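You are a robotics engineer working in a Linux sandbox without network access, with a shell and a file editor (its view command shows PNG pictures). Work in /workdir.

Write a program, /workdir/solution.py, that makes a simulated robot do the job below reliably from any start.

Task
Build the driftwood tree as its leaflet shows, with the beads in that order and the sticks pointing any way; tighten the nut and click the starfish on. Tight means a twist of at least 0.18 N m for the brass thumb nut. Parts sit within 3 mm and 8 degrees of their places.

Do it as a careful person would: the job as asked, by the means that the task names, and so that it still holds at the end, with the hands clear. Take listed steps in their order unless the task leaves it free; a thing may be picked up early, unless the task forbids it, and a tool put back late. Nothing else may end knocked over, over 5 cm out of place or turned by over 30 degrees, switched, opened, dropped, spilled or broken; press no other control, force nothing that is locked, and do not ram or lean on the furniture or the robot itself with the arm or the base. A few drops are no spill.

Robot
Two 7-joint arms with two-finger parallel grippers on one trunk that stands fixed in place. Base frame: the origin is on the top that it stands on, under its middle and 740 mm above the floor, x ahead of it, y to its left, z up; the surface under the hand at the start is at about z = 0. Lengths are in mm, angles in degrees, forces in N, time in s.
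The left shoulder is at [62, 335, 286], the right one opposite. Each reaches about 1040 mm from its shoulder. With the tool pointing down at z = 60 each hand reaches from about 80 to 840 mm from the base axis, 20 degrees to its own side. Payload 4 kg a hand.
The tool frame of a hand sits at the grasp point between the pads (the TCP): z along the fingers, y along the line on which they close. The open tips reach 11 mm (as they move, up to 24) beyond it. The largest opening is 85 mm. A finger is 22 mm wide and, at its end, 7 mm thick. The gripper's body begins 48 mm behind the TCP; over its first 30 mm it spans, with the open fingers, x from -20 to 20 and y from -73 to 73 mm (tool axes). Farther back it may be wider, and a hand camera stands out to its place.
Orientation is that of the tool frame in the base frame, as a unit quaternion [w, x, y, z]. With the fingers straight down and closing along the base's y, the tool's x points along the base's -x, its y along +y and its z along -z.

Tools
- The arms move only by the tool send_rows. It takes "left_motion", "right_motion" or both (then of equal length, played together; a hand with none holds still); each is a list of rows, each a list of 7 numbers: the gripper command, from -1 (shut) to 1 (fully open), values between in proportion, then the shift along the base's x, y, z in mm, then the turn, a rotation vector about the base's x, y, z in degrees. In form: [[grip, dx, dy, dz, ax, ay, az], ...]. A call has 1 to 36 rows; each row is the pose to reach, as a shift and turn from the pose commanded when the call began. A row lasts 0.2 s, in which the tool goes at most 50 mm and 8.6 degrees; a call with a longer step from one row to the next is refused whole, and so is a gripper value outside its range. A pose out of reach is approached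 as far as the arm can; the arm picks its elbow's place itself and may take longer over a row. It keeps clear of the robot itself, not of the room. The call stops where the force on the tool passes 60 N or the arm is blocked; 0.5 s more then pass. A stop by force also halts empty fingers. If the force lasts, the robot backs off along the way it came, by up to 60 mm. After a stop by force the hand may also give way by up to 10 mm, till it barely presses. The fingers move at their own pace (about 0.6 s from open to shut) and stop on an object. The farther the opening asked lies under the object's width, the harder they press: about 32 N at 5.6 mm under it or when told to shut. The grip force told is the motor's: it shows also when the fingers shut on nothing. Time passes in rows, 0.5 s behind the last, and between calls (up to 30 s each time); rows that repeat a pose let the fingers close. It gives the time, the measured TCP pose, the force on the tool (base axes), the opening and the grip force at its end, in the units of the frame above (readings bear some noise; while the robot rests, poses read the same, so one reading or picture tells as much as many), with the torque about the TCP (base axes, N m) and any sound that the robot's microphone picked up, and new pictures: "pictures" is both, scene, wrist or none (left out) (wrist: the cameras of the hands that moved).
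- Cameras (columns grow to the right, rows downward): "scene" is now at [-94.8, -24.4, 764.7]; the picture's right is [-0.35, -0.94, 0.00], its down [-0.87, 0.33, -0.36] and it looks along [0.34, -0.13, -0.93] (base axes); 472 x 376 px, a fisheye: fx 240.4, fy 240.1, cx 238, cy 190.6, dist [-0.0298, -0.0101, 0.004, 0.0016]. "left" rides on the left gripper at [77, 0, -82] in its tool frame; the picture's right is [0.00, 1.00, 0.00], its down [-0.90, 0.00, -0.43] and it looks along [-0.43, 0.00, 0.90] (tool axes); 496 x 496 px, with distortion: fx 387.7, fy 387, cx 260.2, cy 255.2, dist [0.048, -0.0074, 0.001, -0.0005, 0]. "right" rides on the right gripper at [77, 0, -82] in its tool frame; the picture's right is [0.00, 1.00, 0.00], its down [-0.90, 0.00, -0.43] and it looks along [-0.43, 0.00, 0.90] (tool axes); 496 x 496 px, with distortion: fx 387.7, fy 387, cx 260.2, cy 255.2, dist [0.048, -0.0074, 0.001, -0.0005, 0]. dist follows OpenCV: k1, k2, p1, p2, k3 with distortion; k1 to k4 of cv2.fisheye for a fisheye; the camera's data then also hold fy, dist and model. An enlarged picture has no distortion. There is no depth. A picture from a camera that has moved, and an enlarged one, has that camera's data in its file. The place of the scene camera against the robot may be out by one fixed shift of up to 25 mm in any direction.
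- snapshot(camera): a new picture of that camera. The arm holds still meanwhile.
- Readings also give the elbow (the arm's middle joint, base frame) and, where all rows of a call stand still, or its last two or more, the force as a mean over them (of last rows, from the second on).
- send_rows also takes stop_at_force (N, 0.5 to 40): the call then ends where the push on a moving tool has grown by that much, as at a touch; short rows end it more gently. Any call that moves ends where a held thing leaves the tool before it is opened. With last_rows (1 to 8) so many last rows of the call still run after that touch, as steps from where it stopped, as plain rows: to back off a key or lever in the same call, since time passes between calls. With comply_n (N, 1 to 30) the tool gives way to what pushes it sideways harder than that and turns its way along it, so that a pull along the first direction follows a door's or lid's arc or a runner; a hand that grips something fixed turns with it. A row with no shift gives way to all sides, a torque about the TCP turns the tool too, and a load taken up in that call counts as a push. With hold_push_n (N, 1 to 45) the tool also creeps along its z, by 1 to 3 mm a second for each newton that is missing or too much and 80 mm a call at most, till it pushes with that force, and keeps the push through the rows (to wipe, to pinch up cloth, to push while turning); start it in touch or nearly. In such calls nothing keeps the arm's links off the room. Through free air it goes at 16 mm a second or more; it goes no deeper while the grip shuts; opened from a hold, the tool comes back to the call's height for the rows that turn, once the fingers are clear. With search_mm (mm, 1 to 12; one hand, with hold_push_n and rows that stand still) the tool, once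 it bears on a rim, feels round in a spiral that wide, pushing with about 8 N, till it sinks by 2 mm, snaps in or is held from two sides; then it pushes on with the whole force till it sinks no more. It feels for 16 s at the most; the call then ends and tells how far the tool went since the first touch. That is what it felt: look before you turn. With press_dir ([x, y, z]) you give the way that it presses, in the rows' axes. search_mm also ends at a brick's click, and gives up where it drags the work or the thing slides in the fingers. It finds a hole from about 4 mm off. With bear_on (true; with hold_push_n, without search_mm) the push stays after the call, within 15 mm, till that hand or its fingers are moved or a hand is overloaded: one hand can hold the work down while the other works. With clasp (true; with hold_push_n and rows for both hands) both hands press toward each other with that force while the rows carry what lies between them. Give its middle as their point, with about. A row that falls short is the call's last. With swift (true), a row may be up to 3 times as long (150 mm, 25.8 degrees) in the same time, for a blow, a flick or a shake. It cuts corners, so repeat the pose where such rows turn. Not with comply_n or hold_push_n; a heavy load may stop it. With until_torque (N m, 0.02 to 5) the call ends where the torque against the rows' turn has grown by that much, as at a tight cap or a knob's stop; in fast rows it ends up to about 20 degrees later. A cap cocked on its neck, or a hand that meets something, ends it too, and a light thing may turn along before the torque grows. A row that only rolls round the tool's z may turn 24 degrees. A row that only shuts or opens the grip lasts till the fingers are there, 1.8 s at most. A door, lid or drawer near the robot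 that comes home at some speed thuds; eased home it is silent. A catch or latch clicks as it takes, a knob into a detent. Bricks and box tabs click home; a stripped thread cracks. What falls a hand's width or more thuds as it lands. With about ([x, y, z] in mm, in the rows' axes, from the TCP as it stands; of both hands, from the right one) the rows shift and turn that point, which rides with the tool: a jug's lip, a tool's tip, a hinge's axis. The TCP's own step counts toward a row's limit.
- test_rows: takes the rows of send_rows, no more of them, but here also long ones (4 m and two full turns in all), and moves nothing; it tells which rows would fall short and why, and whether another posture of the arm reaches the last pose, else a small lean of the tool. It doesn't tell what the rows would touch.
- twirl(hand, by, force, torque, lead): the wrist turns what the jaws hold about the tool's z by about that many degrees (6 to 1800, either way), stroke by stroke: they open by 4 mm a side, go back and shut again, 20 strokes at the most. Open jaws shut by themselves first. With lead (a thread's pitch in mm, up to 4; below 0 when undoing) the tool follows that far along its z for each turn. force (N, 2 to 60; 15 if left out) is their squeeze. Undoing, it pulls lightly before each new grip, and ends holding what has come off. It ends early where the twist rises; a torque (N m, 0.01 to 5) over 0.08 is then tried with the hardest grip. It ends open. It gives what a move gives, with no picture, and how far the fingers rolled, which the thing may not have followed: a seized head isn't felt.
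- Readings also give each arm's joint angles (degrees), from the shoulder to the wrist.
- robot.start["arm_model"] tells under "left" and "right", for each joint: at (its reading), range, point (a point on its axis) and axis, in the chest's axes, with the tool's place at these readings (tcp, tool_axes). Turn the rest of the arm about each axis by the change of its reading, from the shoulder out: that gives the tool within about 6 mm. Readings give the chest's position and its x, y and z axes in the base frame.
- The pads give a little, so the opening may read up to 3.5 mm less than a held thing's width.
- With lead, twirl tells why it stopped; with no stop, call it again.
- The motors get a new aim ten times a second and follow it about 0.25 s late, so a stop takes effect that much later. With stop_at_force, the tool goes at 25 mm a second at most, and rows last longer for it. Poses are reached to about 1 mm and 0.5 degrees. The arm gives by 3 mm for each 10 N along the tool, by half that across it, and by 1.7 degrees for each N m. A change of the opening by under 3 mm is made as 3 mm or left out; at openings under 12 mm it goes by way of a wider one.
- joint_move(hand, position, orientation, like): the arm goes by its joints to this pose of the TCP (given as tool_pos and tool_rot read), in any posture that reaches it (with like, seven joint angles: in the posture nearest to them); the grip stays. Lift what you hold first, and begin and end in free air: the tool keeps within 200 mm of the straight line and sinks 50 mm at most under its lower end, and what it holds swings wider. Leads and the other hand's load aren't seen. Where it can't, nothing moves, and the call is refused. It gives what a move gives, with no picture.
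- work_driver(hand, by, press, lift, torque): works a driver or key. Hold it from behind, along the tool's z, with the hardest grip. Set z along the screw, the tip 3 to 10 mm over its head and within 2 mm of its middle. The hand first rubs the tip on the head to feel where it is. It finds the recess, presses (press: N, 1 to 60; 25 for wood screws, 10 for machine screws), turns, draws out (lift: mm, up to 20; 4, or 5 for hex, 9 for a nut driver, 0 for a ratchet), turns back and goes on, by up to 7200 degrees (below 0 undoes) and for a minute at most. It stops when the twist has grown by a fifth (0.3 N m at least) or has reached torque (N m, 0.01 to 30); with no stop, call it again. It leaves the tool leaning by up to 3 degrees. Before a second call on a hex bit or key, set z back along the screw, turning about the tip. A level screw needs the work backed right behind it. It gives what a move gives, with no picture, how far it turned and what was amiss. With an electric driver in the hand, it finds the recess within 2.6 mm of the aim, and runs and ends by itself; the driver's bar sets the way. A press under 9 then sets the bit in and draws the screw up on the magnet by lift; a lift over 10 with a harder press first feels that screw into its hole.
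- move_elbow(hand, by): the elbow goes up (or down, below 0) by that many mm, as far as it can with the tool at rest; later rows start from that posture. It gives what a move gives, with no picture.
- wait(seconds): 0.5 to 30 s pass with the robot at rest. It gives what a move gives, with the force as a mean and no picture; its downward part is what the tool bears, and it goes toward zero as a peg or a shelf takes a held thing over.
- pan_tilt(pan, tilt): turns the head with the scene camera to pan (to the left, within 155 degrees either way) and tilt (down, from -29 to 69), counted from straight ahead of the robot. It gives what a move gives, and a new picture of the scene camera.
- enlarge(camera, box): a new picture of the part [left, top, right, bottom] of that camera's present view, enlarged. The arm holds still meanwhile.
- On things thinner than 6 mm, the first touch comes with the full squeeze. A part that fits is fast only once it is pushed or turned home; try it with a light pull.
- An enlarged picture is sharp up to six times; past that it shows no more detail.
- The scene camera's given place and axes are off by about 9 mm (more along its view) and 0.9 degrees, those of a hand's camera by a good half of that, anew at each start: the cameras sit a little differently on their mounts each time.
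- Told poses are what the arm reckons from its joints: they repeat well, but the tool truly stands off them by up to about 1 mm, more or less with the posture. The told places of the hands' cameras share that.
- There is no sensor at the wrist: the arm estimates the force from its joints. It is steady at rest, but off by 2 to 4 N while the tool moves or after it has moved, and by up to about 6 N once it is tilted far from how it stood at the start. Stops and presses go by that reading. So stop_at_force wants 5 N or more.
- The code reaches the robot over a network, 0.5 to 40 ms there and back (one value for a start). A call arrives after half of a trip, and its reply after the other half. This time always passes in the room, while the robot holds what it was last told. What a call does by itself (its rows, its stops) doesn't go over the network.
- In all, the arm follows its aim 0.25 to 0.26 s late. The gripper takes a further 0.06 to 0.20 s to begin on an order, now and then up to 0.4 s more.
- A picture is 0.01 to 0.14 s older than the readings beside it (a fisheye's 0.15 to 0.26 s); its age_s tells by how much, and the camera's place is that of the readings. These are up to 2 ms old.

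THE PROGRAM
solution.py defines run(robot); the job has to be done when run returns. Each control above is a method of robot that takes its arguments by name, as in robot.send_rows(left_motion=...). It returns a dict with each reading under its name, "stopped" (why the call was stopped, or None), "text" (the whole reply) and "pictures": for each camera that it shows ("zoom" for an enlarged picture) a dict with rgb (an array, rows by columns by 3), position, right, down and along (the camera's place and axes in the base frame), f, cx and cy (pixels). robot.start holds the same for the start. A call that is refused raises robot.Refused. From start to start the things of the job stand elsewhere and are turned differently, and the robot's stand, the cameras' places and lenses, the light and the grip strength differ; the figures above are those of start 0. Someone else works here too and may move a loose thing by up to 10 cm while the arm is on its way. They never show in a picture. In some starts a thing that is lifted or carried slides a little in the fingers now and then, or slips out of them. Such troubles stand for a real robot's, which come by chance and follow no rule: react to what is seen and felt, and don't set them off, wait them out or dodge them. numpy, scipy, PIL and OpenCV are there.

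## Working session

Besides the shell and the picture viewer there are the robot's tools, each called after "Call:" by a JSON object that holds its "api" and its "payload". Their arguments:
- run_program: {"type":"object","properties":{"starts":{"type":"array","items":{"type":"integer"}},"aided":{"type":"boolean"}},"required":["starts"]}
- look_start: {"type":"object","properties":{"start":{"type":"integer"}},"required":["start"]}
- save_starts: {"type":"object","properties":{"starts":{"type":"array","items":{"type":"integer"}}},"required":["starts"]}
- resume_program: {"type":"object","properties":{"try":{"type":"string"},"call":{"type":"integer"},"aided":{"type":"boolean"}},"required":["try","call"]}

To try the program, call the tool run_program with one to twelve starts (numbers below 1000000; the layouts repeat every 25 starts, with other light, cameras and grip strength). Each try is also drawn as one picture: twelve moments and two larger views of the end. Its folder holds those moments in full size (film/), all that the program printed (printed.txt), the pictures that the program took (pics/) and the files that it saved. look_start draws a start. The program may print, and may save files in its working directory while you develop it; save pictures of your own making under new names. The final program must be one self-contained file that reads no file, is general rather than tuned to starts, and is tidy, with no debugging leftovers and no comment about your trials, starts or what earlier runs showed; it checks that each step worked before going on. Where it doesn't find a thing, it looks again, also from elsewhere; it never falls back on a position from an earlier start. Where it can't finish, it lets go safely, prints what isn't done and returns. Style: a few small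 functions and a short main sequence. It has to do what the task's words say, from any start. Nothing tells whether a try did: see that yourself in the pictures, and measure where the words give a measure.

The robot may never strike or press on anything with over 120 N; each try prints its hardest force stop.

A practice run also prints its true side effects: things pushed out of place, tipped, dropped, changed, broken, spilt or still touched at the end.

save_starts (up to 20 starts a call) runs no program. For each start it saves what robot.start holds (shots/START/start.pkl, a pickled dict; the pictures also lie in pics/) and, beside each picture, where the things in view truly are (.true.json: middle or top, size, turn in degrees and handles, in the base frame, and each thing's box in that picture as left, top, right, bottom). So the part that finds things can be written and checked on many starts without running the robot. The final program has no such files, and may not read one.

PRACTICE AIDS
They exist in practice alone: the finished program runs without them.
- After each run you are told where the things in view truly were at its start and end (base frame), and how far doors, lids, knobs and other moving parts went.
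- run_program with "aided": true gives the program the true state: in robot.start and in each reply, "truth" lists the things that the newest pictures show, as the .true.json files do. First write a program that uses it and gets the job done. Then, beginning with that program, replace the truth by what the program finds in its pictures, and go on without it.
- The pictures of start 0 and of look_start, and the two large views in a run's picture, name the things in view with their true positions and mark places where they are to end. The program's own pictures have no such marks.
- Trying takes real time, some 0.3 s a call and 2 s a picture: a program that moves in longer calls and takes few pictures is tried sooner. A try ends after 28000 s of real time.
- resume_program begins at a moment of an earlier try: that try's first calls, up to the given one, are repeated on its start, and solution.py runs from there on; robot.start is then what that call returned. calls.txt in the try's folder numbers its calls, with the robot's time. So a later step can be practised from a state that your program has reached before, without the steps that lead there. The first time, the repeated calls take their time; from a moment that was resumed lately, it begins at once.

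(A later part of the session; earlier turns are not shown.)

```bash
cd /workdir; cat solution.py | sed -n 1,420p
```

```text
"""Builds the driftwood tree: sticks and beads down the rod, the nut tight, the starfish on top.

Lengths are in mm, angles in degrees, places in the base frame. A heading is the level direction
in which the hand camera stands off the fingers; a tilt leans the fingers that way.
"""
from collections import namedtuple
from contextlib import suppress
from functools import reduce
from itertools import accumulate, product

import cv2
import numpy as np
from scipy import ndimage
from scipy.optimize import least_squares
from scipy.spatial.transform import Rotation

# The kit. A tint is [log(red / green), log(blue / green)], less that of the table top.
Part = namedtuple("Part", "name tint length width height")
TABLE, WOOD, STONE, COLLAR = (0, 0), (0.24, -0.19), (0.22, -0.20), (0.30, -0.25)
BRASS, CORAL = (0.43, -1.14), (0.70, -0.59)
STICKS = [Part(name + " stick", WOOD, length, 28, 16) for name, length in (
    ("longest", 225), ("long", 196), ("longish", 166),
    ("shortish", 133), ("short", 106), ("shortest", 75))]
SOME_STICK = Part("stick", WOOD, 0, 28, 16)  # one whose length cannot be told
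BEADS = [Part(name + " bead", tint, 24, 24, 12) for name, tint in (
    ("green", (-0.41, -0.43)), ("blue", (-0.30, 0.44)), ("white", (0.13, -0.11)),
    ("brown", (0.64, -0.47)), ("teal", (-0.61, -0.08)))]
NUT = Part("nut", BRASS, 27, 27, 11)
STAR = Part("starfish", CORAL, 80, 35, 24)  # placed and gripped at the tips of its two legs
STAR_MIDDLE, STAR_MOUTH, STAR_LEAN = -19.5, np.array([14.5, 0, 12]), 97  # as it lies, from there along its heading
FOOT_SIDE, FOOT_TOP, COLLAR_TOP, ROD_TOP, ROD_RADIUS = 125, 28, 44, 227, 3
THREAD_START = 206  # how far the nut slides down the rod
STAR_GRIP, STAR_THICKNESS = 250, 9  # where the finger tips take the starfish on the rod, and what they find
LEAFLET_WIDTH, LEAFLET_DEPTH, LEAFLET_TOP = 420, 193, 265

UP = np.array([0.0, 0.0, 1.0])
Place = namedtuple("Place", "xy heading")


class Setback(Exception):
    """A step did not work out; it may when tried again."""


# ---------------------------------------------------------------- geometry

def turn(axis, angle):
    """The rotation matrix about a base axis, or a stack of them."""
    skew, angle = np.cross(np.eye(3), np.eye(3)["xyz".index(axis)]), np.radians(angle)[..., None, None]
    return np.eye(3) + np.sin(angle) * skew + (1 - np.cos(angle)) * (skew @ skew)


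def attitude(heading, tilt):
    """The tool's axes at a heading and a tilt from straight down."""
    return turn("z", heading) @ turn("y", -tilt) @ np.diag([1.0, -1.0, -1.0])


def unit(heading):
    angle = np.radians(heading)
    return np.stack([np.cos(angle), np.sin(angle)], axis=-1)


def bearing(vector):
    return float(np.degrees(np.arctan2(vector[1], vector[0])))


def wrap(angle, period=360):
    return (angle + period / 2) % period - period / 2


def at_height(xy, z):
    return np.array([xy[0], xy[1], z], float)


def apart(a, b):
    return np.linalg.norm(np.asarray(a) - np.asarray(b), axis=-1)


def corners(xy, heading, length, width):
    along, across = unit(heading) * length / 2, unit(heading + 90) * width / 2
    return xy + np.array([along + across, along - across, -along - across, -along + across])


def finger_reach(opening):
    """How far the finger tips stand out beyond the TCP."""
    return np.sqrt(57 ** 2 - (opening / 2 - 6) ** 2) - 33


# ---------------------------------------------------------------- pictures

def log_colours(rgb):
    """Per pixel: log(red / green), log(blue / green) and log brightness."""
    logs = np.log(cv2.GaussianBlur(rgb.astype(np.float32), (0, 0), 0.6) + 4)
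    return np.dstack([logs[..., 0] - logs[..., 1], logs[..., 2] - logs[..., 1], logs.mean(axis=2)])


def table_tint(pictures):
    """The table's colour in one camera's pictures: it is the bluest large area."""
    tints = np.concatenate([log_colours(p["rgb"])[::4, ::4, :2].reshape(-1, 2) for p in pictures])
    blueness = tints[:, 1] - tints[:, 0]
    tint = np.median(tints[blueness > np.percentile(blueness, 80)], axis=0)
    for _ in range(3):
        tint = np.median(tints[apart(tints, tint) < 0.07], axis=0)
    return tint


class View:
    """A hand camera's picture with the tool's pose; mount is the camera's shift and turn."""

    def __init__(self, picture, pose, opening, tint=(0, 0), mount=np.zeros(6)):
        self.picture, self.pose, self.opening = picture, pose, opening
        self.adjust(tint, mount)

    def adjust(self, tint, mount):
        told = np.column_stack([self.picture[k] for k in ("right", "down", "along")])
        self.origin = self.picture["position"] + told @ mount[:3]
        self.axes = told @ Rotation.from_rotvec(mount[3:], degrees=True).as_matrix()
        self.tint = np.float32([*tint, 0])
        return self

    def pixel(self, points):
        """Where points of the room are in the picture."""
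        camera, local = self.picture, (points - self.origin) @ self.axes
        depth = np.maximum(local[..., 2], 1)
        x, y = np.clip(local[..., 0] / depth, -1.2, 1.2), np.clip(local[..., 1] / depth, -1.2, 1.2)
        k1, k2, p1, p2 = camera.get("dist", np.zeros(4))[:4]
        r2 = x * x + y * y
        gain = 1 + k1 * r2 + k2 * r2 * r2 + 2 * p1 * y + 2 * p2 * x
        return np.stack([camera["cx"] + camera["f"] * (x * gain + p2 * r2),
                         camera["cy"] + camera.get("fy", camera["f"]) * (y * gain + p1 * r2)], axis=-1)

    def slide(self, point, z):
        """The point at height z on the line of sight through the given one."""
        return self.origin + (point - self.origin) * (z - self.origin[2]) / (point[2] - self.origin[2])

    def behind_fingers(self, points):
        """Which points the hand's own fingers hide."""
        position, axes = self.pose
        eye, rays = (self.origin - position) @ axes, (points - self.origin) @ axes
        hidden = False
        for face in (12, -12):
            hit = eye + rays * ((face - eye[0]) / np.minimum(rays[..., :1], -1e-3))
            hidden |= (hit[..., 2] < finger_reach(self.opening) + 4) & (abs(hit[..., 1]) > self.opening / 2 - 2)
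        return hidden

    def colours(self, points):
        """Tint and brightness at a grid of points; NaN where the picture does not reach."""
        pixels = self.pixel(points).astype(np.float32)
        return cv2.remap(log_colours(self.picture["rgb"]) - self.tint, pixels, None, cv2.INTER_LINEAR,
                         borderValue=(np.nan,) * 3)


class Patch:
    """What a view shows of a level square, as if from straight above; rows run along x."""

    def __init__(self, view, centre, half, step, fingers=False):
        ticks = np.arange(-half, half + step / 2, step)
        self.view, self.step, self.z = view, step, centre[2]
        self.corner = centre[:2] + ticks[0]
        points = np.stack(np.meshgrid(ticks, ticks, [0], indexing="ij"), axis=-1)[:, :, 0] + centre
        self.colours = view.colours(points)
        self.seen = np.isfinite(self.colours[..., 0]) & (fingers | ~view.behind_fingers(points))
        self.colours[~self.seen] = np.nan
        self.tint, self.light = self.colours[..., :2], self.colours[..., 2]

    def like(self, tint, tolerance):
        return apart(self.tint, tint) < tolerance

    def xy(self, cell):
        return self.corner + self.step * np.asarray(cell, float)

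    def sample(self, layer, xy):
        cells = np.clip(np.rint((xy - self.corner) / self.step).astype(int), 0, len(layer) - 1)
        return layer[cells[..., 0], cells[..., 1]]

    def smooth(self, layer, sigma):
        return cv2.GaussianBlur(np.float32(layer), (0, 0), sigma / self.step)

    def offsets(self, half):
        """The level offsets of the cells of a template."""
        count = int(half / self.step)
        return np.moveaxis(np.mgrid[-count:count + 1, -count:count + 1], 0, -1) * self.step

    def peak(self, score):
        """Where a score is highest, to a fraction of a cell, and its value there."""
        row, column = np.unravel_index(np.argmax(score[1:-1, 1:-1]), np.subtract(score.shape, 2))
        near = score[row:row + 3, column:column + 3]
        nudge = [(a - c) / min(2 * (a - 2 * b + c), -1e-9) for a, b, c in (near[:, 1], near[1])]
        return self.xy(np.array([row, column]) + 1 + np.clip(nudge, -1, 1)), float(near[1, 1])


def template_score(layer, inside, outside):
    """At each cell: the layer's mean under one mask less its mean under the other."""
    kernel = inside / inside.sum() - outside / outside.sum()
    return cv2.filter2D(np.float32(layer), -1, np.float32(kernel), borderType=cv2.BORDER_REPLICATE)


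# ---------------------------------------------------------------- finding the parts

RING = unit(np.arange(0, 360, 30))


def dark_spots(patch):
    """Middles of spots of a hole's size that are darker than nearly all their rim."""
    light = patch.smooth(np.nan_to_num(patch.light), 1.2)
    rim = np.sort([ndimage.shift(light, -7.5 * way / patch.step, order=0) for way in RING], axis=0)
    contrast = np.where(patch.smooth(patch.seen, 2) > 0.98, rim[2] - light, 0)
    peaks = (contrast > 0.3) & (contrast == ndimage.maximum_filter(contrast, int(9 / patch.step)))
    for cell in np.argwhere(peaks):
        around = patch.xy(cell) + patch.offsets(5.5)
        shade = patch.sample(light, around)
        weight = np.clip((shade.min() + np.median(shade[0])) / 2 - shade, 0, 0.15) + 1e-9
        yield (around * weight[..., None]).sum(axis=(0, 1)) / weight.sum()


def measure_stick(patch, hole):
    """The heading of the stick round a hole, and the length that each end in sight gives."""
    headings, steps = np.arange(0, 360, 3), np.arange(8, 130.0)
    rays = hole + unit(headings)[:, None] * steps[:, None]
    tints = patch.sample(patch.tint, rays)
    wood = apart(tints, WOOD) < np.minimum(apart(tints, TABLE), 0.2)
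    runs = np.cumprod(ndimage.binary_closing(wood, np.ones((1, 5)), border_value=1), axis=1).sum(axis=1)
    spans = runs + np.roll(runs, len(runs) // 2) + 2 * steps[0]
    best = int(np.argmax(ndimage.gaussian_filter1d(spans.astype(float), 1, mode="wrap")))
    if spans[best] < 55 or not 20 < spans[(best + len(runs) // 4) % len(runs)] < 42:
        return None
    body = np.vstack([ray[:run] for ray, run in zip(rays, runs)]) - hole
    body = body[abs(body @ unit(headings[best] + 90)) < 20]
    heading = bearing(np.linalg.eigh(body.T @ body)[1][:, 1])
    ridge = hole + np.outer(np.r_[-28:-7, 8:29], unit(heading))
    flanks = ridge + np.multiply.outer([[-27, -22, -17], [17, 22, 27]], unit(heading + 90))[:, :, None]
    free = patch.sample(patch.like(TABLE, 0.14), flanks).any(axis=1).mean(axis=1)
    if free.min() < 0.6 or not np.std(patch.sample(patch.light, ridge)) < 0.22:
        return None
    ends = [best, (best + len(runs) // 2) % len(runs)]
    beyond = [hole + np.outer(runs[end] + steps[0] + [6, 10], unit(headings[end])) for end in ends]
    clear = [patch.sample(patch.like(TABLE, 0.14), points).all() for points in beyond]
    return heading, 2 * (runs[ends][clear] + steps[0])


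def tinted_like(part, tint):
    return apart(part.tint, tint) < 0.05 + 0.17 * np.hypot(*part.tint)


def name_part(patch, hole):
    """The part that a hole belongs to, its heading, and whether one end alone told its length."""
    rim = patch.sample(patch.colours, hole + 7.5 * RING)
    colour = np.median(rim, axis=0)
    tint, strength = colour[:2], np.hypot(*colour[:2])
    if not (apart(rim[:, :2], tint) < 0.08 + 0.2 * strength).sum() >= 9:
        return None
    stick = measure_stick(patch, hole) if apart(tint, WOOD) < 0.08 else None
    if stick:
        heading, lengths = stick
        fitting = [s for s in STICKS if len(lengths) and np.ptp(lengths) < 30 and abs(s.length - lengths.mean()) < 13]
        return (fitting + [SOME_STICK])[0], heading, len(lengths) < 2
    around = patch.sample(patch.colours, hole + np.vstack([radius * RING for radius in range(17, 30, 3)]))
    part, table = min(BEADS + [NUT], key=lambda p: apart(p.tint, tint)), apart(around[:, :2], TABLE) < 0.14
    alike = apart(around * [1, 1, 0.3], colour * [1, 1, 0.3]) < 0.05 + 0.4 * strength
    joined = ~table & (alike | (apart(around[:, :2], CORAL) < 0.25))
    if table.mean() < 0.55 or joined.mean() > 0.09 or not tinted_like(part, tint):
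        return None
    return (part, 0, False) if strength > 0.3 or colour[2] > np.median(around[table, 2]) + 0.25 else None


def find_star(patch):
    """The starfish's place, with the heading in which its socket points, if it is in sight."""
    labels, count = ndimage.label(ndimage.binary_fill_holes(patch.like(CORAL, 0.3)))
    brass = patch.xy(np.argwhere(patch.tint[..., 1] - 0.6 * patch.tint[..., 0] < -0.95)) if count else []
    for label in 1 + np.flatnonzero(abs(np.bincount(labels.ravel())[1:] * patch.step ** 2 - 1000) < 350):
        cells = patch.xy(np.argwhere(labels == label))
        middle = cells.mean(axis=0)
        spokes, socket = (cells - middle) @ [1, 1j], brass[abs(apart(brass, middle) - 28) < 12]
        arms = (spokes ** 5 / np.maximum(abs(spokes), 1) ** 3).sum() / (abs(spokes) ** 2).sum()
        if abs(arms) > 0.2 and len(socket) * patch.step ** 2 > 40:
            rough = bearing(np.median(socket, axis=0) - middle)
            heading = rough + wrap(np.degrees(np.angle(arms)) / 5 + 180 - rough, 72)
            return Place(middle - STAR_MIDDLE * unit(heading), heading)
    return None


def find_parts(view, xy, half, step):
    """What lies on the table round xy: for each find the part, its place and whether it is in doubt."""
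    patch = Patch(view, at_height(xy, 12), half, step)
    for hole in dark_spots(patch):
        named = name_part(patch, hole)
        if named:
            part, heading, doubt = named
            yield part, Place(view.slide(at_height(hole, patch.z), part.height - 1)[:2], heading), doubt
    star = find_star(patch)
    if star:
        yield STAR, star, False


def find_rod_tip(view, xy, half):
    """The middle of the rod's top near xy, or None: the round end of a brass bar of its width."""
    patch = Patch(view, at_height(xy, ROD_TOP - 1), half, 0.15, fingers=True)
    off_hue = np.maximum(abs(patch.tint[..., 0] - 0.22) - 0.22, 0)
    brassy = np.nan_to_num(np.clip((-patch.tint[..., 1] - 2 * off_hue - 0.3) / 0.3, 0, 1))
    tail = view.slide(at_height(xy, ROD_TOP - 13), patch.z)[:2] - xy
    offsets = patch.offsets(12)
    along = offsets @ tail / (tail @ tail)
    off_axis = apart(offsets, np.clip(along, 0, 1)[..., None] * tail)
    edge, ahead = np.clip((ROD_RADIUS - off_axis) / patch.step + 0.5, 0, 1), along < 1
    rough, score = patch.peak(template_score(brassy, edge * ahead, (1 - edge) * ahead * (off_axis < 5)))
    return rough if score > 0.5 else None


def find_rings(view, centre, radii):
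    """The middle of round edges of these radii near a point at their height, or None."""
    patch = Patch(view, centre, max(radii) + 9, 0.15, fingers=True)
    along_x, along_y = np.gradient(patch.smooth(np.nan_to_num(patch.colours), 0.2), patch.step, axis=(0, 1))
    edges, offsets = ((along_x + 1j * along_y) ** 2).sum(axis=2), patch.offsets(max(radii) + 1) @ [1, 1j]
    edges /= abs(edges) + 0.15 ** 2
    weight = sum(np.exp(-((abs(offsets) - radius) / 0.25) ** 2) for radius in radii)
    kernel = weight * np.exp(2j * np.angle(offsets)) / weight.sum()
    xy, score = patch.peak(sum(cv2.filter2D(np.float32(side(edges)), -1, np.float32(side(kernel)))
                               for side in (np.real, np.imag)))
    return xy if score > 0.35 else None


# ---------------------------------------------------------------- finding the larger things

MAP_MIDDLE, MAP_HALF, MAP_STEP = np.array([400.0, -100.0]), 840, 3
MAP_CELLS = 2 * MAP_HALF // MAP_STEP + 1


def map_cells(xy):
    return np.clip(np.rint((xy - MAP_MIDDLE + MAP_HALF) / MAP_STEP), 0, MAP_CELLS - 1).astype(np.int32)


def map_mask(outline):
    return cv2.fillConvexPoly(np.zeros((MAP_CELLS,) * 2, np.uint8), map_cells(outline)[:, ::-1].copy(), 1) > 0


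def overlay(views, z):
    """One by one, what the views show of the whole map at a height."""
    return (Patch(view, at_height(MAP_MIDDLE, z), MAP_HALF, MAP_STEP) for view in views)


def match_shape(patch, layer, headings, shape):
    """Score and place of the best fit; shape(along, across) gives the masks inside and outside."""
    offsets, fits = patch.offsets(250), []
    for heading in headings:
        xy, score = patch.peak(template_score(layer, *shape(offsets @ unit(heading), offsets @ unit(heading + 90))))
        fits.append((score, Place(xy, heading)))
    return max(fits, key=lambda fit: fit[0])


def find_foot(views):
    """The place of the stone foot: a square that is the table's colour in no view, or None."""
    def square(along, across):
        out = np.maximum(abs(along), abs(across)) - FOOT_SIDE / 2
        return np.clip(np.minimum([-out, out], [out + 25, 25 - out]) / 6, 0, 1)

    stone, table, seen = sum(np.uint8([p.like(STONE, 0.15), p.like(TABLE, 0.12), p.seen])
                             for p in overlay(views, FOOT_TOP))
    likely = np.where(table, 0, 0.5 + stone / np.maximum(seen, 1) / 2)
    score, place = match_shape(next(overlay(views, FOOT_TOP)), likely, range(0, 90, 2), square)
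    return place if score > 0.5 else None


def largest_area(mask):
    labels, _ = ndimage.label(mask)
    return labels == 1 + np.argmax(np.bincount(labels.ravel(), minlength=2)[1:])


def find_stray(views, part, known):
    """The place of something of a part's colour that is not known, such as that part on its edge."""
    votes = sum(tinted_like(part, p.tint) - 1.5 * p.like(TABLE, 0.12) - 0.25 * p.seen for p in overlay(views, 15))
    unknown = np.all([block.distance > 6 for block in known], axis=0)
    cells = MAP_MIDDLE - MAP_HALF + MAP_STEP * np.argwhere(largest_area((votes > 1.2) & unknown))
    if len(cells) * MAP_STEP ** 2 < part.length * part.width / 12:
        return None
    return Place(cells.mean(axis=0), bearing(np.linalg.eigh(np.cov(cells.T))[1][:, 1]))


def map_table(views):
    """Two masks of the map's cells: the table top, and what on it is covered in every view."""
    bare = ndimage.binary_opening(np.any([p.like(TABLE, 0.13) for p in overlay(views, 0)], axis=0), np.ones((3, 3)))
    largest = np.uint8(largest_area(bare))
    top = cv2.fillConvexPoly(largest, cv2.convexHull(cv2.findNonZero(largest)), 1) > 0
    return top, ndimage.binary_opening(top & ~bare, np.ones((4, 4)))


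def find_leaflets(views, covered):
    """The places of the leaflets that stand like tents at the back of the table."""
    def front_edge(along, across):
        out = np.maximum(-along, abs(across) - LEAFLET_WIDTH / 2)
        return (out < 0) & (along < 50), (out > 0) & (out < 20) & (along < 50)

    patch, rest, places = next(overlay(views, 0)), np.uint8(covered), []
    while True:
        score, edge = match_shape(patch, rest, range(-30, 31, 2), front_edge)
        if score < 0.6:
            return places
        places.append(Place(edge.xy + unit(edge.heading) * (LEAFLET_DEPTH / 2 - 4), edge.heading))
        rest[map_mask(corners(*places[-1], 2 * LEAFLET_DEPTH, LEAFLET_WIDTH))] = 0


# ---------------------------------------------------------------- planning

SHOULDER, UPPER_ARM, FOREARM, HAND_LENGTH, ARM_RADIUS = np.array([62.0, 335.0, 286.0]), 421, 314, 310, 55
CAMERA_PLACE, CAMERA_AXES = np.array([77, 0, -82]), np.array([[0, 1, 0], [-0.903, 0, -0.43], [-0.43, 0, 0.903]])
JOINT_SIGNS = {1: np.array([-1, 1, 1, 1, 1, 1, 1]), -1: np.array([1, 1, -1, 1, -1, 1, -1])}
JOINT_LIMITS = np.array([175, 126, 175, 145, 130, 117, 175])
SWIVELS = np.arange(-75, 76, 15)
BOWS = np.random.default_rng(0).normal(size=(300, 7)) * np.outer(np.linspace(0, 1, 300), [1, 1, 1, 1, 0, 1, 0])
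TRAVEL = 360      # height of the TCP on the way from one place to another
KNEE = 150        # on this last stretch down, the hand may come in at a slant
THREAD_TILT = 50  # so the rod passes the camera, which then looks down through a held part's hole
Posture = namedtuple("Posture", "position axes joints")
Arm = namedtuple("Arm", "position axes joints points motion")
Stance = namedtuple("Stance", "cost hand heading tilt position top")


def normalise(vectors):
    return vectors / np.linalg.norm(vectors, axis=-1, keepdims=True)


def ball_joint(rotation):
```

```bash
cd /workdir; cat solution.py | sed -n 420,815p
```

```text
def ball_joint(rotation):
    """The three angles of a shoulder or wrist that give a rotation."""
    return np.degrees([np.arctan2(rotation[..., 1, 2], rotation[..., 0, 2]),
                       np.arccos(np.clip(rotation[..., 2, 2], -1, 1)),
                       np.arctan2(rotation[..., 2, 1], -rotation[..., 2, 0])])


def solve_arm(side, wrist, axes, swivel):
    """Joint angles for places of the wrist, tool axes and swivels of the elbow from on top."""
    shoulder, swivel = SHOULDER * [1, side, 1], np.radians(swivel)[..., None]
    span, way = apart(wrist, shoulder)[..., None], normalise(wrist - shoulder)
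    high = normalise(UP - way[..., 2:] * way)
    out = high * np.cos(swivel) + np.cross(way, high) * np.sin(swivel)
    ahead = np.clip((UPPER_ARM ** 2 - FOREARM ** 2 + span ** 2) / (2 * span * UPPER_ARM), -1, 1)
    upper, hinge = way * ahead + out * np.sqrt(1 - ahead ** 2), np.cross(out, way)
    fore = normalise(wrist - shoulder - UPPER_ARM * upper)
    upper_axes, fore_axes = (np.stack([np.cross(hinge, link), hinge, link], axis=-1) for link in (upper, fore))
    pan, lean, roll = ball_joint(upper_axes)
    back, bend = abs(pan) + abs(roll) > 180, np.degrees(np.arccos(np.clip((upper * fore).sum(axis=-1), -1, 1)))
    joints = [wrap(pan + 180 * back), np.where(back, -lean, lean), wrap(roll + 180 * back), bend,
              *ball_joint(np.swapaxes(fore_axes, -1, -2) @ axes * [-1, -1, 1])]
    return np.stack(joints, axis=-1) * JOINT_SIGNS[side]


def follow_arm(side, joints):
    """For joint angles: the tool's pose, points along the arm, and the tool's motion by each joint."""
    angles = np.moveaxis(joints * JOINT_SIGNS[side], -1, 0)
    links = list(accumulate(map(turn, "zyzyzyz", angles), np.matmul))
    shoulder, axes = SHOULDER * [1, side, 1], links[6] * [-1, -1, 1]
    elbow = shoulder + UPPER_ARM * links[2][..., 2]
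    wrist = elbow + FOREARM * links[3][..., 2]
    position = wrist + HAND_LENGTH * axes[..., 2]
    points = [elbow + (end - elbow) * share for end, shares in ((wrist, (0, 0.25, 0.5, 0.75)), (shoulder, (0.2, 0.35)))
              for share in shares]
    hinges = np.stack([link[..., 2 - k % 2] for k, link in enumerate(links)], axis=-2) * JOINT_SIGNS[side][:, None]
    levers = np.stack([position - centre for centre in [shoulder] * 3 + [elbow] + [wrist] * 3], axis=-2)
    motion = np.concatenate([np.cross(hinges, levers), hinges], axis=-1)
    return Arm(position, axes, joints, np.stack(points, axis=-2), motion)


def steer(side, arm, position, axes):
    """The arm after the least turn of its joints that takes the tool to a pose near by, as rows do."""
    error = np.concatenate([position - arm.position, np.cross(arm.axes, axes, axis=-2).sum(axis=-1) / 2], axis=-1)
    square = np.swapaxes(arm.motion, -1, -2) @ arm.motion + 1e-6 * np.eye(6)
    return follow_arm(side, arm.joints + np.degrees(arm.motion @ np.linalg.solve(square, error[..., None]))[..., 0])


def joint_margin(joints):
    """Degrees to spare before a limit, a straight elbow or a straight wrist."""
    spare = (JOINT_LIMITS - abs(joints)).min(axis=-1)
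    return np.minimum.reduce([spare, joints[..., 3] - 15, joints[..., 5] - 10])


def hand_spheres(opening):
    """The hand as spheres in the tool frame: rows of x, y, z and radius."""
    half, tip = opening / 2, finger_reach(opening)
    left = np.array([[6, half + 4, tip - 5, 5], [-6, half + 4, tip - 5, 5], [4, half + 6, tip - 20, 8],
                     [-4, half + 6, tip - 20, 8], [0, half + 10, -16, 13], [0, 0.4 * half + 32, -52, 23],
                     [0, 22, -75, 25], [-40, 3, -95, 21], [82, 18, -97, 24], [45, 12, -150, 42]])
    middle = [[0, 0, -105, 42]] + [[0, 0, z, 49] for z in (-160, -210, -260, -310)]
    return np.vstack([left, left * [1, -1, 1, 1], middle])


class Block:
    """Something in the way: an outline or a mask of the map's cells, between two heights."""

    def __init__(self, shape, top, bottom=-np.inf):
        mask = shape if shape.dtype == bool else map_mask(shape)
        self.distance = MAP_STEP * cv2.distanceTransform(np.uint8(~mask), cv2.DIST_L2, 5).clip(0, 999)
        self.top, self.bottom = top, bottom


def post(xy, radius, *heights):
    return Block(xy + radius * unit(np.arange(0, 360, 15)), *heights)


ROBOT = [post((-10, 0), 55, 900)] + [
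    post(SHOULDER[:2] * [1, side], *size) for side in (1, -1) for size in ((55, 400), (75, 350, 220))]
TABLE_TOP = Block(np.ones((MAP_CELLS,) * 2, bool), 30)
BEHIND = Block(corners(np.array([-300, 0]), 0, 300, 2000), np.inf)
OTHER_ARM = {side: [post(SHOULDER[:2] * [1, -side], 75, 800, 220),
                    Block(corners(np.array([-230, -400 * side]), 0, 400, 800), np.inf, 400)] for side in (1, -1)}


def clearance(blocks, centres, radii):
    """The least gap between the blocks and spheres listed along the last axis."""
    cells, z = map_cells(centres[..., :2]), centres[..., 2]
    gaps = (np.hypot(b.distance[cells[..., 0], cells[..., 1]], z - z.clip(b.bottom, b.top)) for b in blocks)
    return (reduce(np.minimum, gaps) - radii).min(axis=-1)


def penalty(spare, scale):
    return np.where(spare > 0, np.exp(-np.maximum(spare, 0) / scale), np.inf)


def grasp_point(part, tilt):
    """Where the middle of a held part's underside is in the tool frame; the fingers just clear the table."""
    off_middle = 11 * tilt / THREAD_TILT
    lift = 1.2 + (11 - abs(off_middle)) * np.sin(np.radians(abs(tilt)))
    return np.array([-off_middle, 0, finger_reach(part.width - 2)]) - lift * (UP @ attitude(0, tilt))


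def spine(part, middle, headings):
    """Points along a level part, at places and headings."""
    along = unit(headings)[..., None, :] * np.linspace(-0.5, 0.5, 11)[:, None] * (part.length - part.width)
    return middle[..., None, :] + along @ np.eye(2, 3)


def room_for(blocks, part, middle, headings):
    return clearance(blocks, spine(part, middle, headings), part.width / 2 + 3)


def hand_gap(blocks, spheres, places, axes):
    return clearance(blocks, places[..., None, :] + spheres[:, :3] @ np.swapaxes(axes, -1, -2), spheres[:, 3])


def find_stance(hand, blocks, target, headings, tilt, point=np.zeros(3), openings=(85, 85), bias=0, swerve=(0, 0)):
    """The easiest posture in which a point of the tool comes down on a target, from above or by a swerve."""
    headings, blocks = np.asarray(headings, float), blocks + OTHER_ARM[hand.side]
    axes = attitude(headings, tilt)
    position = target - axes @ point
    places = np.linspace(np.maximum(position, [-np.inf, -np.inf, TRAVEL]), position, 8)
    places[..., :2] += np.minimum((places - position)[..., 2:] / KNEE, 1) * swerve
    gap = np.minimum(hand_gap(blocks, hand_spheres(openings[0]), places[:-1], axes).min(axis=0),
                     hand_gap(blocks, hand_spheres(openings[1]), position, axes))
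    bias = bias + np.minimum(2 * penalty(gap, 8) + 0.3 * penalty(gap, 30), 10 + 10 * penalty(gap + 8, 4))
    bias += 0.6 * sum((abs(wrap(headings - failed.heading)) < 40) & (apart(position, failed.position) < 40)
                      for failed in hand.shunned) ** 2
    top = solve_arm(hand.side, (places[0] - HAND_LENGTH * axes[..., 2])[:, None], axes[:, None], SWIVELS)
    arms = list(accumulate(places[1:], lambda arm, place: steer(hand.side, arm, place[:, None], axes[:, None]),
                           initial=follow_arm(hand.side, top)))
    joints, points = np.array([arm.joints for arm in arms]), np.array([arm.points for arm in arms])
    cost = (bias[:, None] + penalty(joint_margin(joints).min(axis=0), 12) + (SWIVELS / 150) ** 2
            + penalty(45 - abs(np.diff(joints, axis=0)).max(axis=(0, -1)), 10)
            + penalty(clearance(blocks, points, ARM_RADIUS).min(axis=0), 30)
            + abs(top - hand.joints)[..., 3:].max(axis=-1) / 500)
    best, swivel = np.unravel_index(np.argmin(cost), cost.shape)
    return Stance(cost[best, swivel], hand, headings[best], tilt, position[best],
                  Posture(places[0, best], axes[best], top[best, swivel]))


def hopping_way(hand, blocks, goal):
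    """Postures on the way to a goal: all joints turn evenly, some in a bow that keeps hand and load clear."""
    spheres = hand_spheres(hand.opening)
    if hand.load:
        part, point, _, origin = hand.load
        load = point + spine(part, np.zeros(3), 0) @ attitude(0, origin.tilt)
        spheres = np.vstack([spheres, np.c_[load, np.full(len(load), part.width)]])
    share, blocks = np.linspace(0, 1, 15)[1:-1, None], blocks + OTHER_ARM[hand.side] + [TABLE_TOP]
    for bows in (20 * BOWS, 45 * BOWS, 80 * BOWS):
        joints = hand.joints + share * (goal.joints - hand.joints) + np.sin(np.pi * share) * bows[:, None]
        places, axes, _, points, _ = follow_arm(hand.side, joints)
        gap = np.minimum(hand_gap(blocks + [BEHIND], spheres, places, axes), clearance(blocks, points, ARM_RADIUS - 15))
        cost = (penalty(gap, 25) + penalty(joint_margin(joints), 4)).sum(axis=1) + apart(bows, 0) / 100
        if cost.min() < np.inf:
            best = np.argmin(cost)
            return [Posture(*posture) for posture in zip(places[best], axes[best], joints[best])]
    raise Setback("the arm finds no free way")


# ---------------------------------------------------------------- the hands

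class Hand:
    """One arm with its gripper and camera."""

    def __init__(self, robot, name):
        self.robot, self.name, self.side = robot, name, 1 if name == "left" else -1
        self.tint, self.mount = TABLE, np.zeros(6)
        self.grip, self.load, self.parked, self.shunned = 1.0, None, False, []
        self.heard = ""
        self.note(robot.start)
        self.shaft = self.position[:2]  # where it last was at travel height

    def note(self, reply):
        w, x, y, z = reply[self.name + "_tool_rot"]
        self.axes = Rotation.from_quat([x, y, z, w]).as_matrix()
        self.position, self.joints, self.force, self.opening = (
            np.array(reply[f"{self.name}_{key}"], float)
            for key in ("tool_pos", "joint angles", "wrist_force", "gripper_width"))
        self.aim = self.position, self.axes
        self.heard += str(reply.get("heard", ""))

    def do(self, control, **arguments):
        """Calls a control of the robot, takes in the readings, and checks that the load is still held."""
        try:
            reply = getattr(self.robot, control)(**arguments)
        except self.robot.Refused as refusal:
            raise Setback(f"{control} was refused: {refusal}") from None
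        self.note(reply)
        if self.load and self.opening < self.load.part.width - 8:
            self.load = None
            raise Setback("it slipped out of the fingers")
        return reply

    def send(self, steps, **options):
        return self.do("send_rows", **{self.name + "_motion": [[self.grip, *map(float, s)] for s in steps]}, **options)

    def line_to(self, position, axes):
        way = np.r_[position - self.aim[0], Rotation.from_matrix(axes @ self.aim[1].T).as_rotvec(degrees=True)]
        count = 1 + int(max(np.linalg.norm(way[:3]) / 30, np.linalg.norm(way[3:]) / 7))
        return np.outer(np.arange(1, count + 1) / count, way)

    def arrive(self, reply, position, axes):
        if reply["stopped"] or apart(position, self.position) > 5:
            raise Setback(f"the {self.name} arm did not get through ({reply['stopped'] or 'out of reach'})")
        self.aim = position, axes

    def move(self, position, axes=None):
        """Goes straight to a pose through free air."""
        axes = self.aim[1] if axes is None else axes
        self.arrive(self.send(self.line_to(position, axes)), position, axes)

    def lower(self, position, force):
        """Goes down to a place, unless a force stops it twice; tells how far above the place it ends."""
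        axes = self.aim[1]
        for _ in range(2):
            if not self.send(self.line_to(position, axes), stop_at_force=force)["stopped"]:
                self.aim = position, axes
                break
        return self.position[2] - position[2]

    def set_opening(self, width):
        self.grip, aim = float(min(width / 42.5 - 1, 1)), self.aim
        self.send(np.zeros((1, 6)))
        self.aim = aim

    def let_go(self, play):
        self.load = None
        self.set_opening(self.opening + 2 + play)

    def twirl(self, angle, torque):
        """Turns the nut between the fingers; tells why that ended early, if it did."""
        reason = self.do("twirl", hand=self.name, by=angle, lead=0.5, torque=torque)["stopped"] or ""
        self.grip = float(self.opening / 42.5 - 1)
        if "nothing" in reason:
            raise Setback("the fingers did not close on the nut")
        return reason

    def rise(self):
        """Goes back up the way it came down, as far as the arm reaches."""
        if self.position[2] < TRAVEL - 10:
            steps = self.line_to(at_height(self.shaft, TRAVEL), self.aim[1])
            steps[:, :2] = steps[-1, :2] * np.minimum(steps[:, 2:3] / KNEE, 1)
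            if self.send(steps)["stopped"]:
                raise Setback(f"the {self.name} hand is caught")

    def hop(self, posture):
        position, axes, joints = posture
        quaternion = np.roll(Rotation.from_matrix(axes).as_quat(), 1)
        self.arrive(self.do("joint_move", hand=self.name, position=position.tolist(),
                            orientation=quaternion.tolist(), like=joints.tolist()), position, axes)
        self.shaft = position[:2]

    def swing(self, goal, blocks):
        """Goes by the joints, at travel height, to a posture; in short hops with a load, or where it must."""
        self.rise()
        if self.load and goal is self.load.origin.top:
            return None
        if not self.load and self.position[2] > TRAVEL - 40:
            with suppress(Setback):
                return self.hop(goal)
        for posture in hopping_way(self, blocks, goal):
            if abs(posture.joints - self.joints).max() > 25:
                self.hop(posture)
        self.hop(goal)

    def look(self, centre=None, half=0):
        """A view from here; with a centre, one enlarged to about half mm round it."""
        if centre is None:
            return self.view(self.robot.snapshot(camera=self.name)["pictures"][self.name])
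        lens, origin = self.robot.start["pictures"][self.name], self.position + self.axes @ CAMERA_PLACE
        right, down, along = CAMERA_AXES @ self.axes.T
        whole = self.view({**lens, "position": origin, "right": right, "down": down, "along": along})
        size = np.clip(half * lens["f"] / apart(centre, origin), 42, 240)
        middle = np.clip(whole.pixel(centre), size, len(lens["rgb"]) - 1 - size)
        box = [int(edge) for edge in (*(middle - size), *(middle + size))]
        return self.view(self.robot.enlarge(camera=self.name, box=box)["pictures"]["zoom"])

    def view(self, picture):
        return View(picture, (self.position, self.axes), self.opening, self.tint, self.mount)


# ---------------------------------------------------------------- the bench

ORDER = [part for pair in zip(STICKS, BEADS + [NUT]) for part in pair] + [STAR]
LOOKOUTS = np.array([[230, 330], [200, 120], [430, 70], [430, 320], [380, 560]])
ROUND, TILTS = np.arange(0, 360, 15), np.arange(-22, THREAD_TILT + 1, 9)
Load = namedtuple("Load", "part point skew origin")  # skew: the hand's heading less the part's


class Bench:
    """The two hands, and what is known of the things on the table."""

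    def __init__(self, robot):
        self.hands = [Hand(robot, "left"), Hand(robot, "right")]
        self.dice = np.random.default_rng(0)
        self.fitted, self.loose, self.foot = {}, {}, None
        self.views, self.scenery, self.fixtures, self.edge = [], ROBOT, None, None
        self.tried, self.misses = [], 0

    def park(self, hand):
        if not hand.parked:
            rest = find_stance(hand, ROBOT, np.array([330, hand.side * 560, 460]), [hand.side * 20], 25)
            hand.swing(rest.top, self.scenery + self.tree())
            hand.parked = True

    def go(self, stance):
        """Takes one hand to the top of a stance, with the other out of its way."""
        if stance.cost == np.inf:
            raise Setback("no arm finds a free way there")
        self.park(self.hands[stance.hand is self.hands[0]])
        self.tried.append(stance)
        stance.hand.parked = False
        stance.hand.swing(stance.top, self.scenery + self.tree())
        return stance.hand

    def tour(self, hand, shift):
        """Views straight down from high above a hand's half of the table."""
        hand.set_opening(85)
        for xy in (LOOKOUTS + shift) * [1, hand.side]:
            stance = find_stance(hand, ROBOT, at_height(xy, 450), hand.side * np.array([-20, 20]), 25, bias=[0, 0.5])
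            if stance.cost < np.inf:
                self.views.append((hand, self.go(stance).look()))
        hand.tint = table_tint([view.picture for taker, view in self.views if taker is hand])

    def survey(self):
        """Looks over the table, from other places too while something is missing."""
        self.views = []
        for shift in (0, 1, 1):
            for hand in self.hands:
                self.tour(hand, shift * self.dice.uniform(-60, 80, 2))
            if self.take_stock():
                return
        if not self.foot:
            raise Setback("the stone foot is not in sight")

    def take_stock(self):
        """Places the foot, the loose parts and all else from the views; tells whether nothing is missing."""
        views = [view.adjust(hand.tint, hand.mount) for hand, view in self.views]
        sights = [(apart(place.xy, view.origin[:2]) + 500 * doubt, part, place)
                  for view in views for part, place, doubt in find_parts(view, view.origin[:2], 400, 1.25)]
        found = {}
        for _, part, place in sorted(sights, key=lambda sight: sight[0]):
            if all(apart(place.xy, other.xy) > 20 for other in found.values()) and part is not SOME_STICK:
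                found.setdefault(part, place)
        self.loose.update((part, place) for part, place in found.items() if part not in self.fitted)
        foot = find_foot(views)
        if not (foot and self.foot and apart(foot.xy, self.foot.xy) < 8):
            self.foot = foot
        self.map_scenery(views)
        return bool(self.foot) and len(self.loose) + len(self.fitted) == len(ORDER)

    def seek_stray(self, part):
        """Looks through the views again for a part that does not lie flat."""
        views = [view for _, view in self.views]
        known = [block for block in self.tree() if block.bottom < 0 or part in STICKS]
        place = find_stray(views, part, known + self.fixtures + self.outlines())
        if place:
            self.loose[part] = place
            self.map_scenery(views)

    def map_scenery(self, views):
        """Takes whatever else covers the table as in the way; the larger, the taller."""
        top, covered = map_table(views)
        slopes = [Block(corners(*leaflet, LEAFLET_DEPTH * (1 - k / 10), LEAFLET_WIDTH), LEAFLET_TOP * (k + 1) / 10)
                  for leaflet in find_leaflets(views, covered) for k in range(10)]
        for known in ROBOT + slopes + self.tree() + self.outlines():
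            covered &= known.distance > (45 if known in ROBOT else 18)
        labels, _ = ndimage.label(covered)
        large = (np.bincount(labels.ravel()) * MAP_STEP ** 2 > 150 ** 2)[labels]
        self.scenery = ROBOT + slopes + [Block(covered, 90), Block(covered & large, LEAFLET_TOP)]
        self.edge = Block(~top, 0)

    def seat(self):
        """The height at which the next part is to rest."""
        return COLLAR_TOP + sum(part.height for part in self.fitted)

    def tree(self):
        """The foot, the rod and the parts on it, as things in the way."""
        if not self.foot:
            return []
        tops = COLLAR_TOP + np.cumsum([part.height for part in self.fitted])
        return [Block(corners(*self.foot, FOOT_SIDE, FOOT_SIDE), FOOT_TOP), post(self.foot.xy, 14, ROD_TOP)] + [
            Block(corners(self.foot.xy, heading, part.length, part.width + part.length / 12), top, top - part.height)
            for (part, heading), top in zip(self.fitted.items(), tops)]

    def outlines(self, but=None):
        return [Block(corners(*place, part.length, part.width), part.height)
                for part, place in self.loose.items() if part is not but]

    def around(self, part):
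        """All that is in the way of handling a part."""
        return self.scenery + self.outlines(but=part) + self.tree()


# ---------------------------------------------------------------- choosing a way
```

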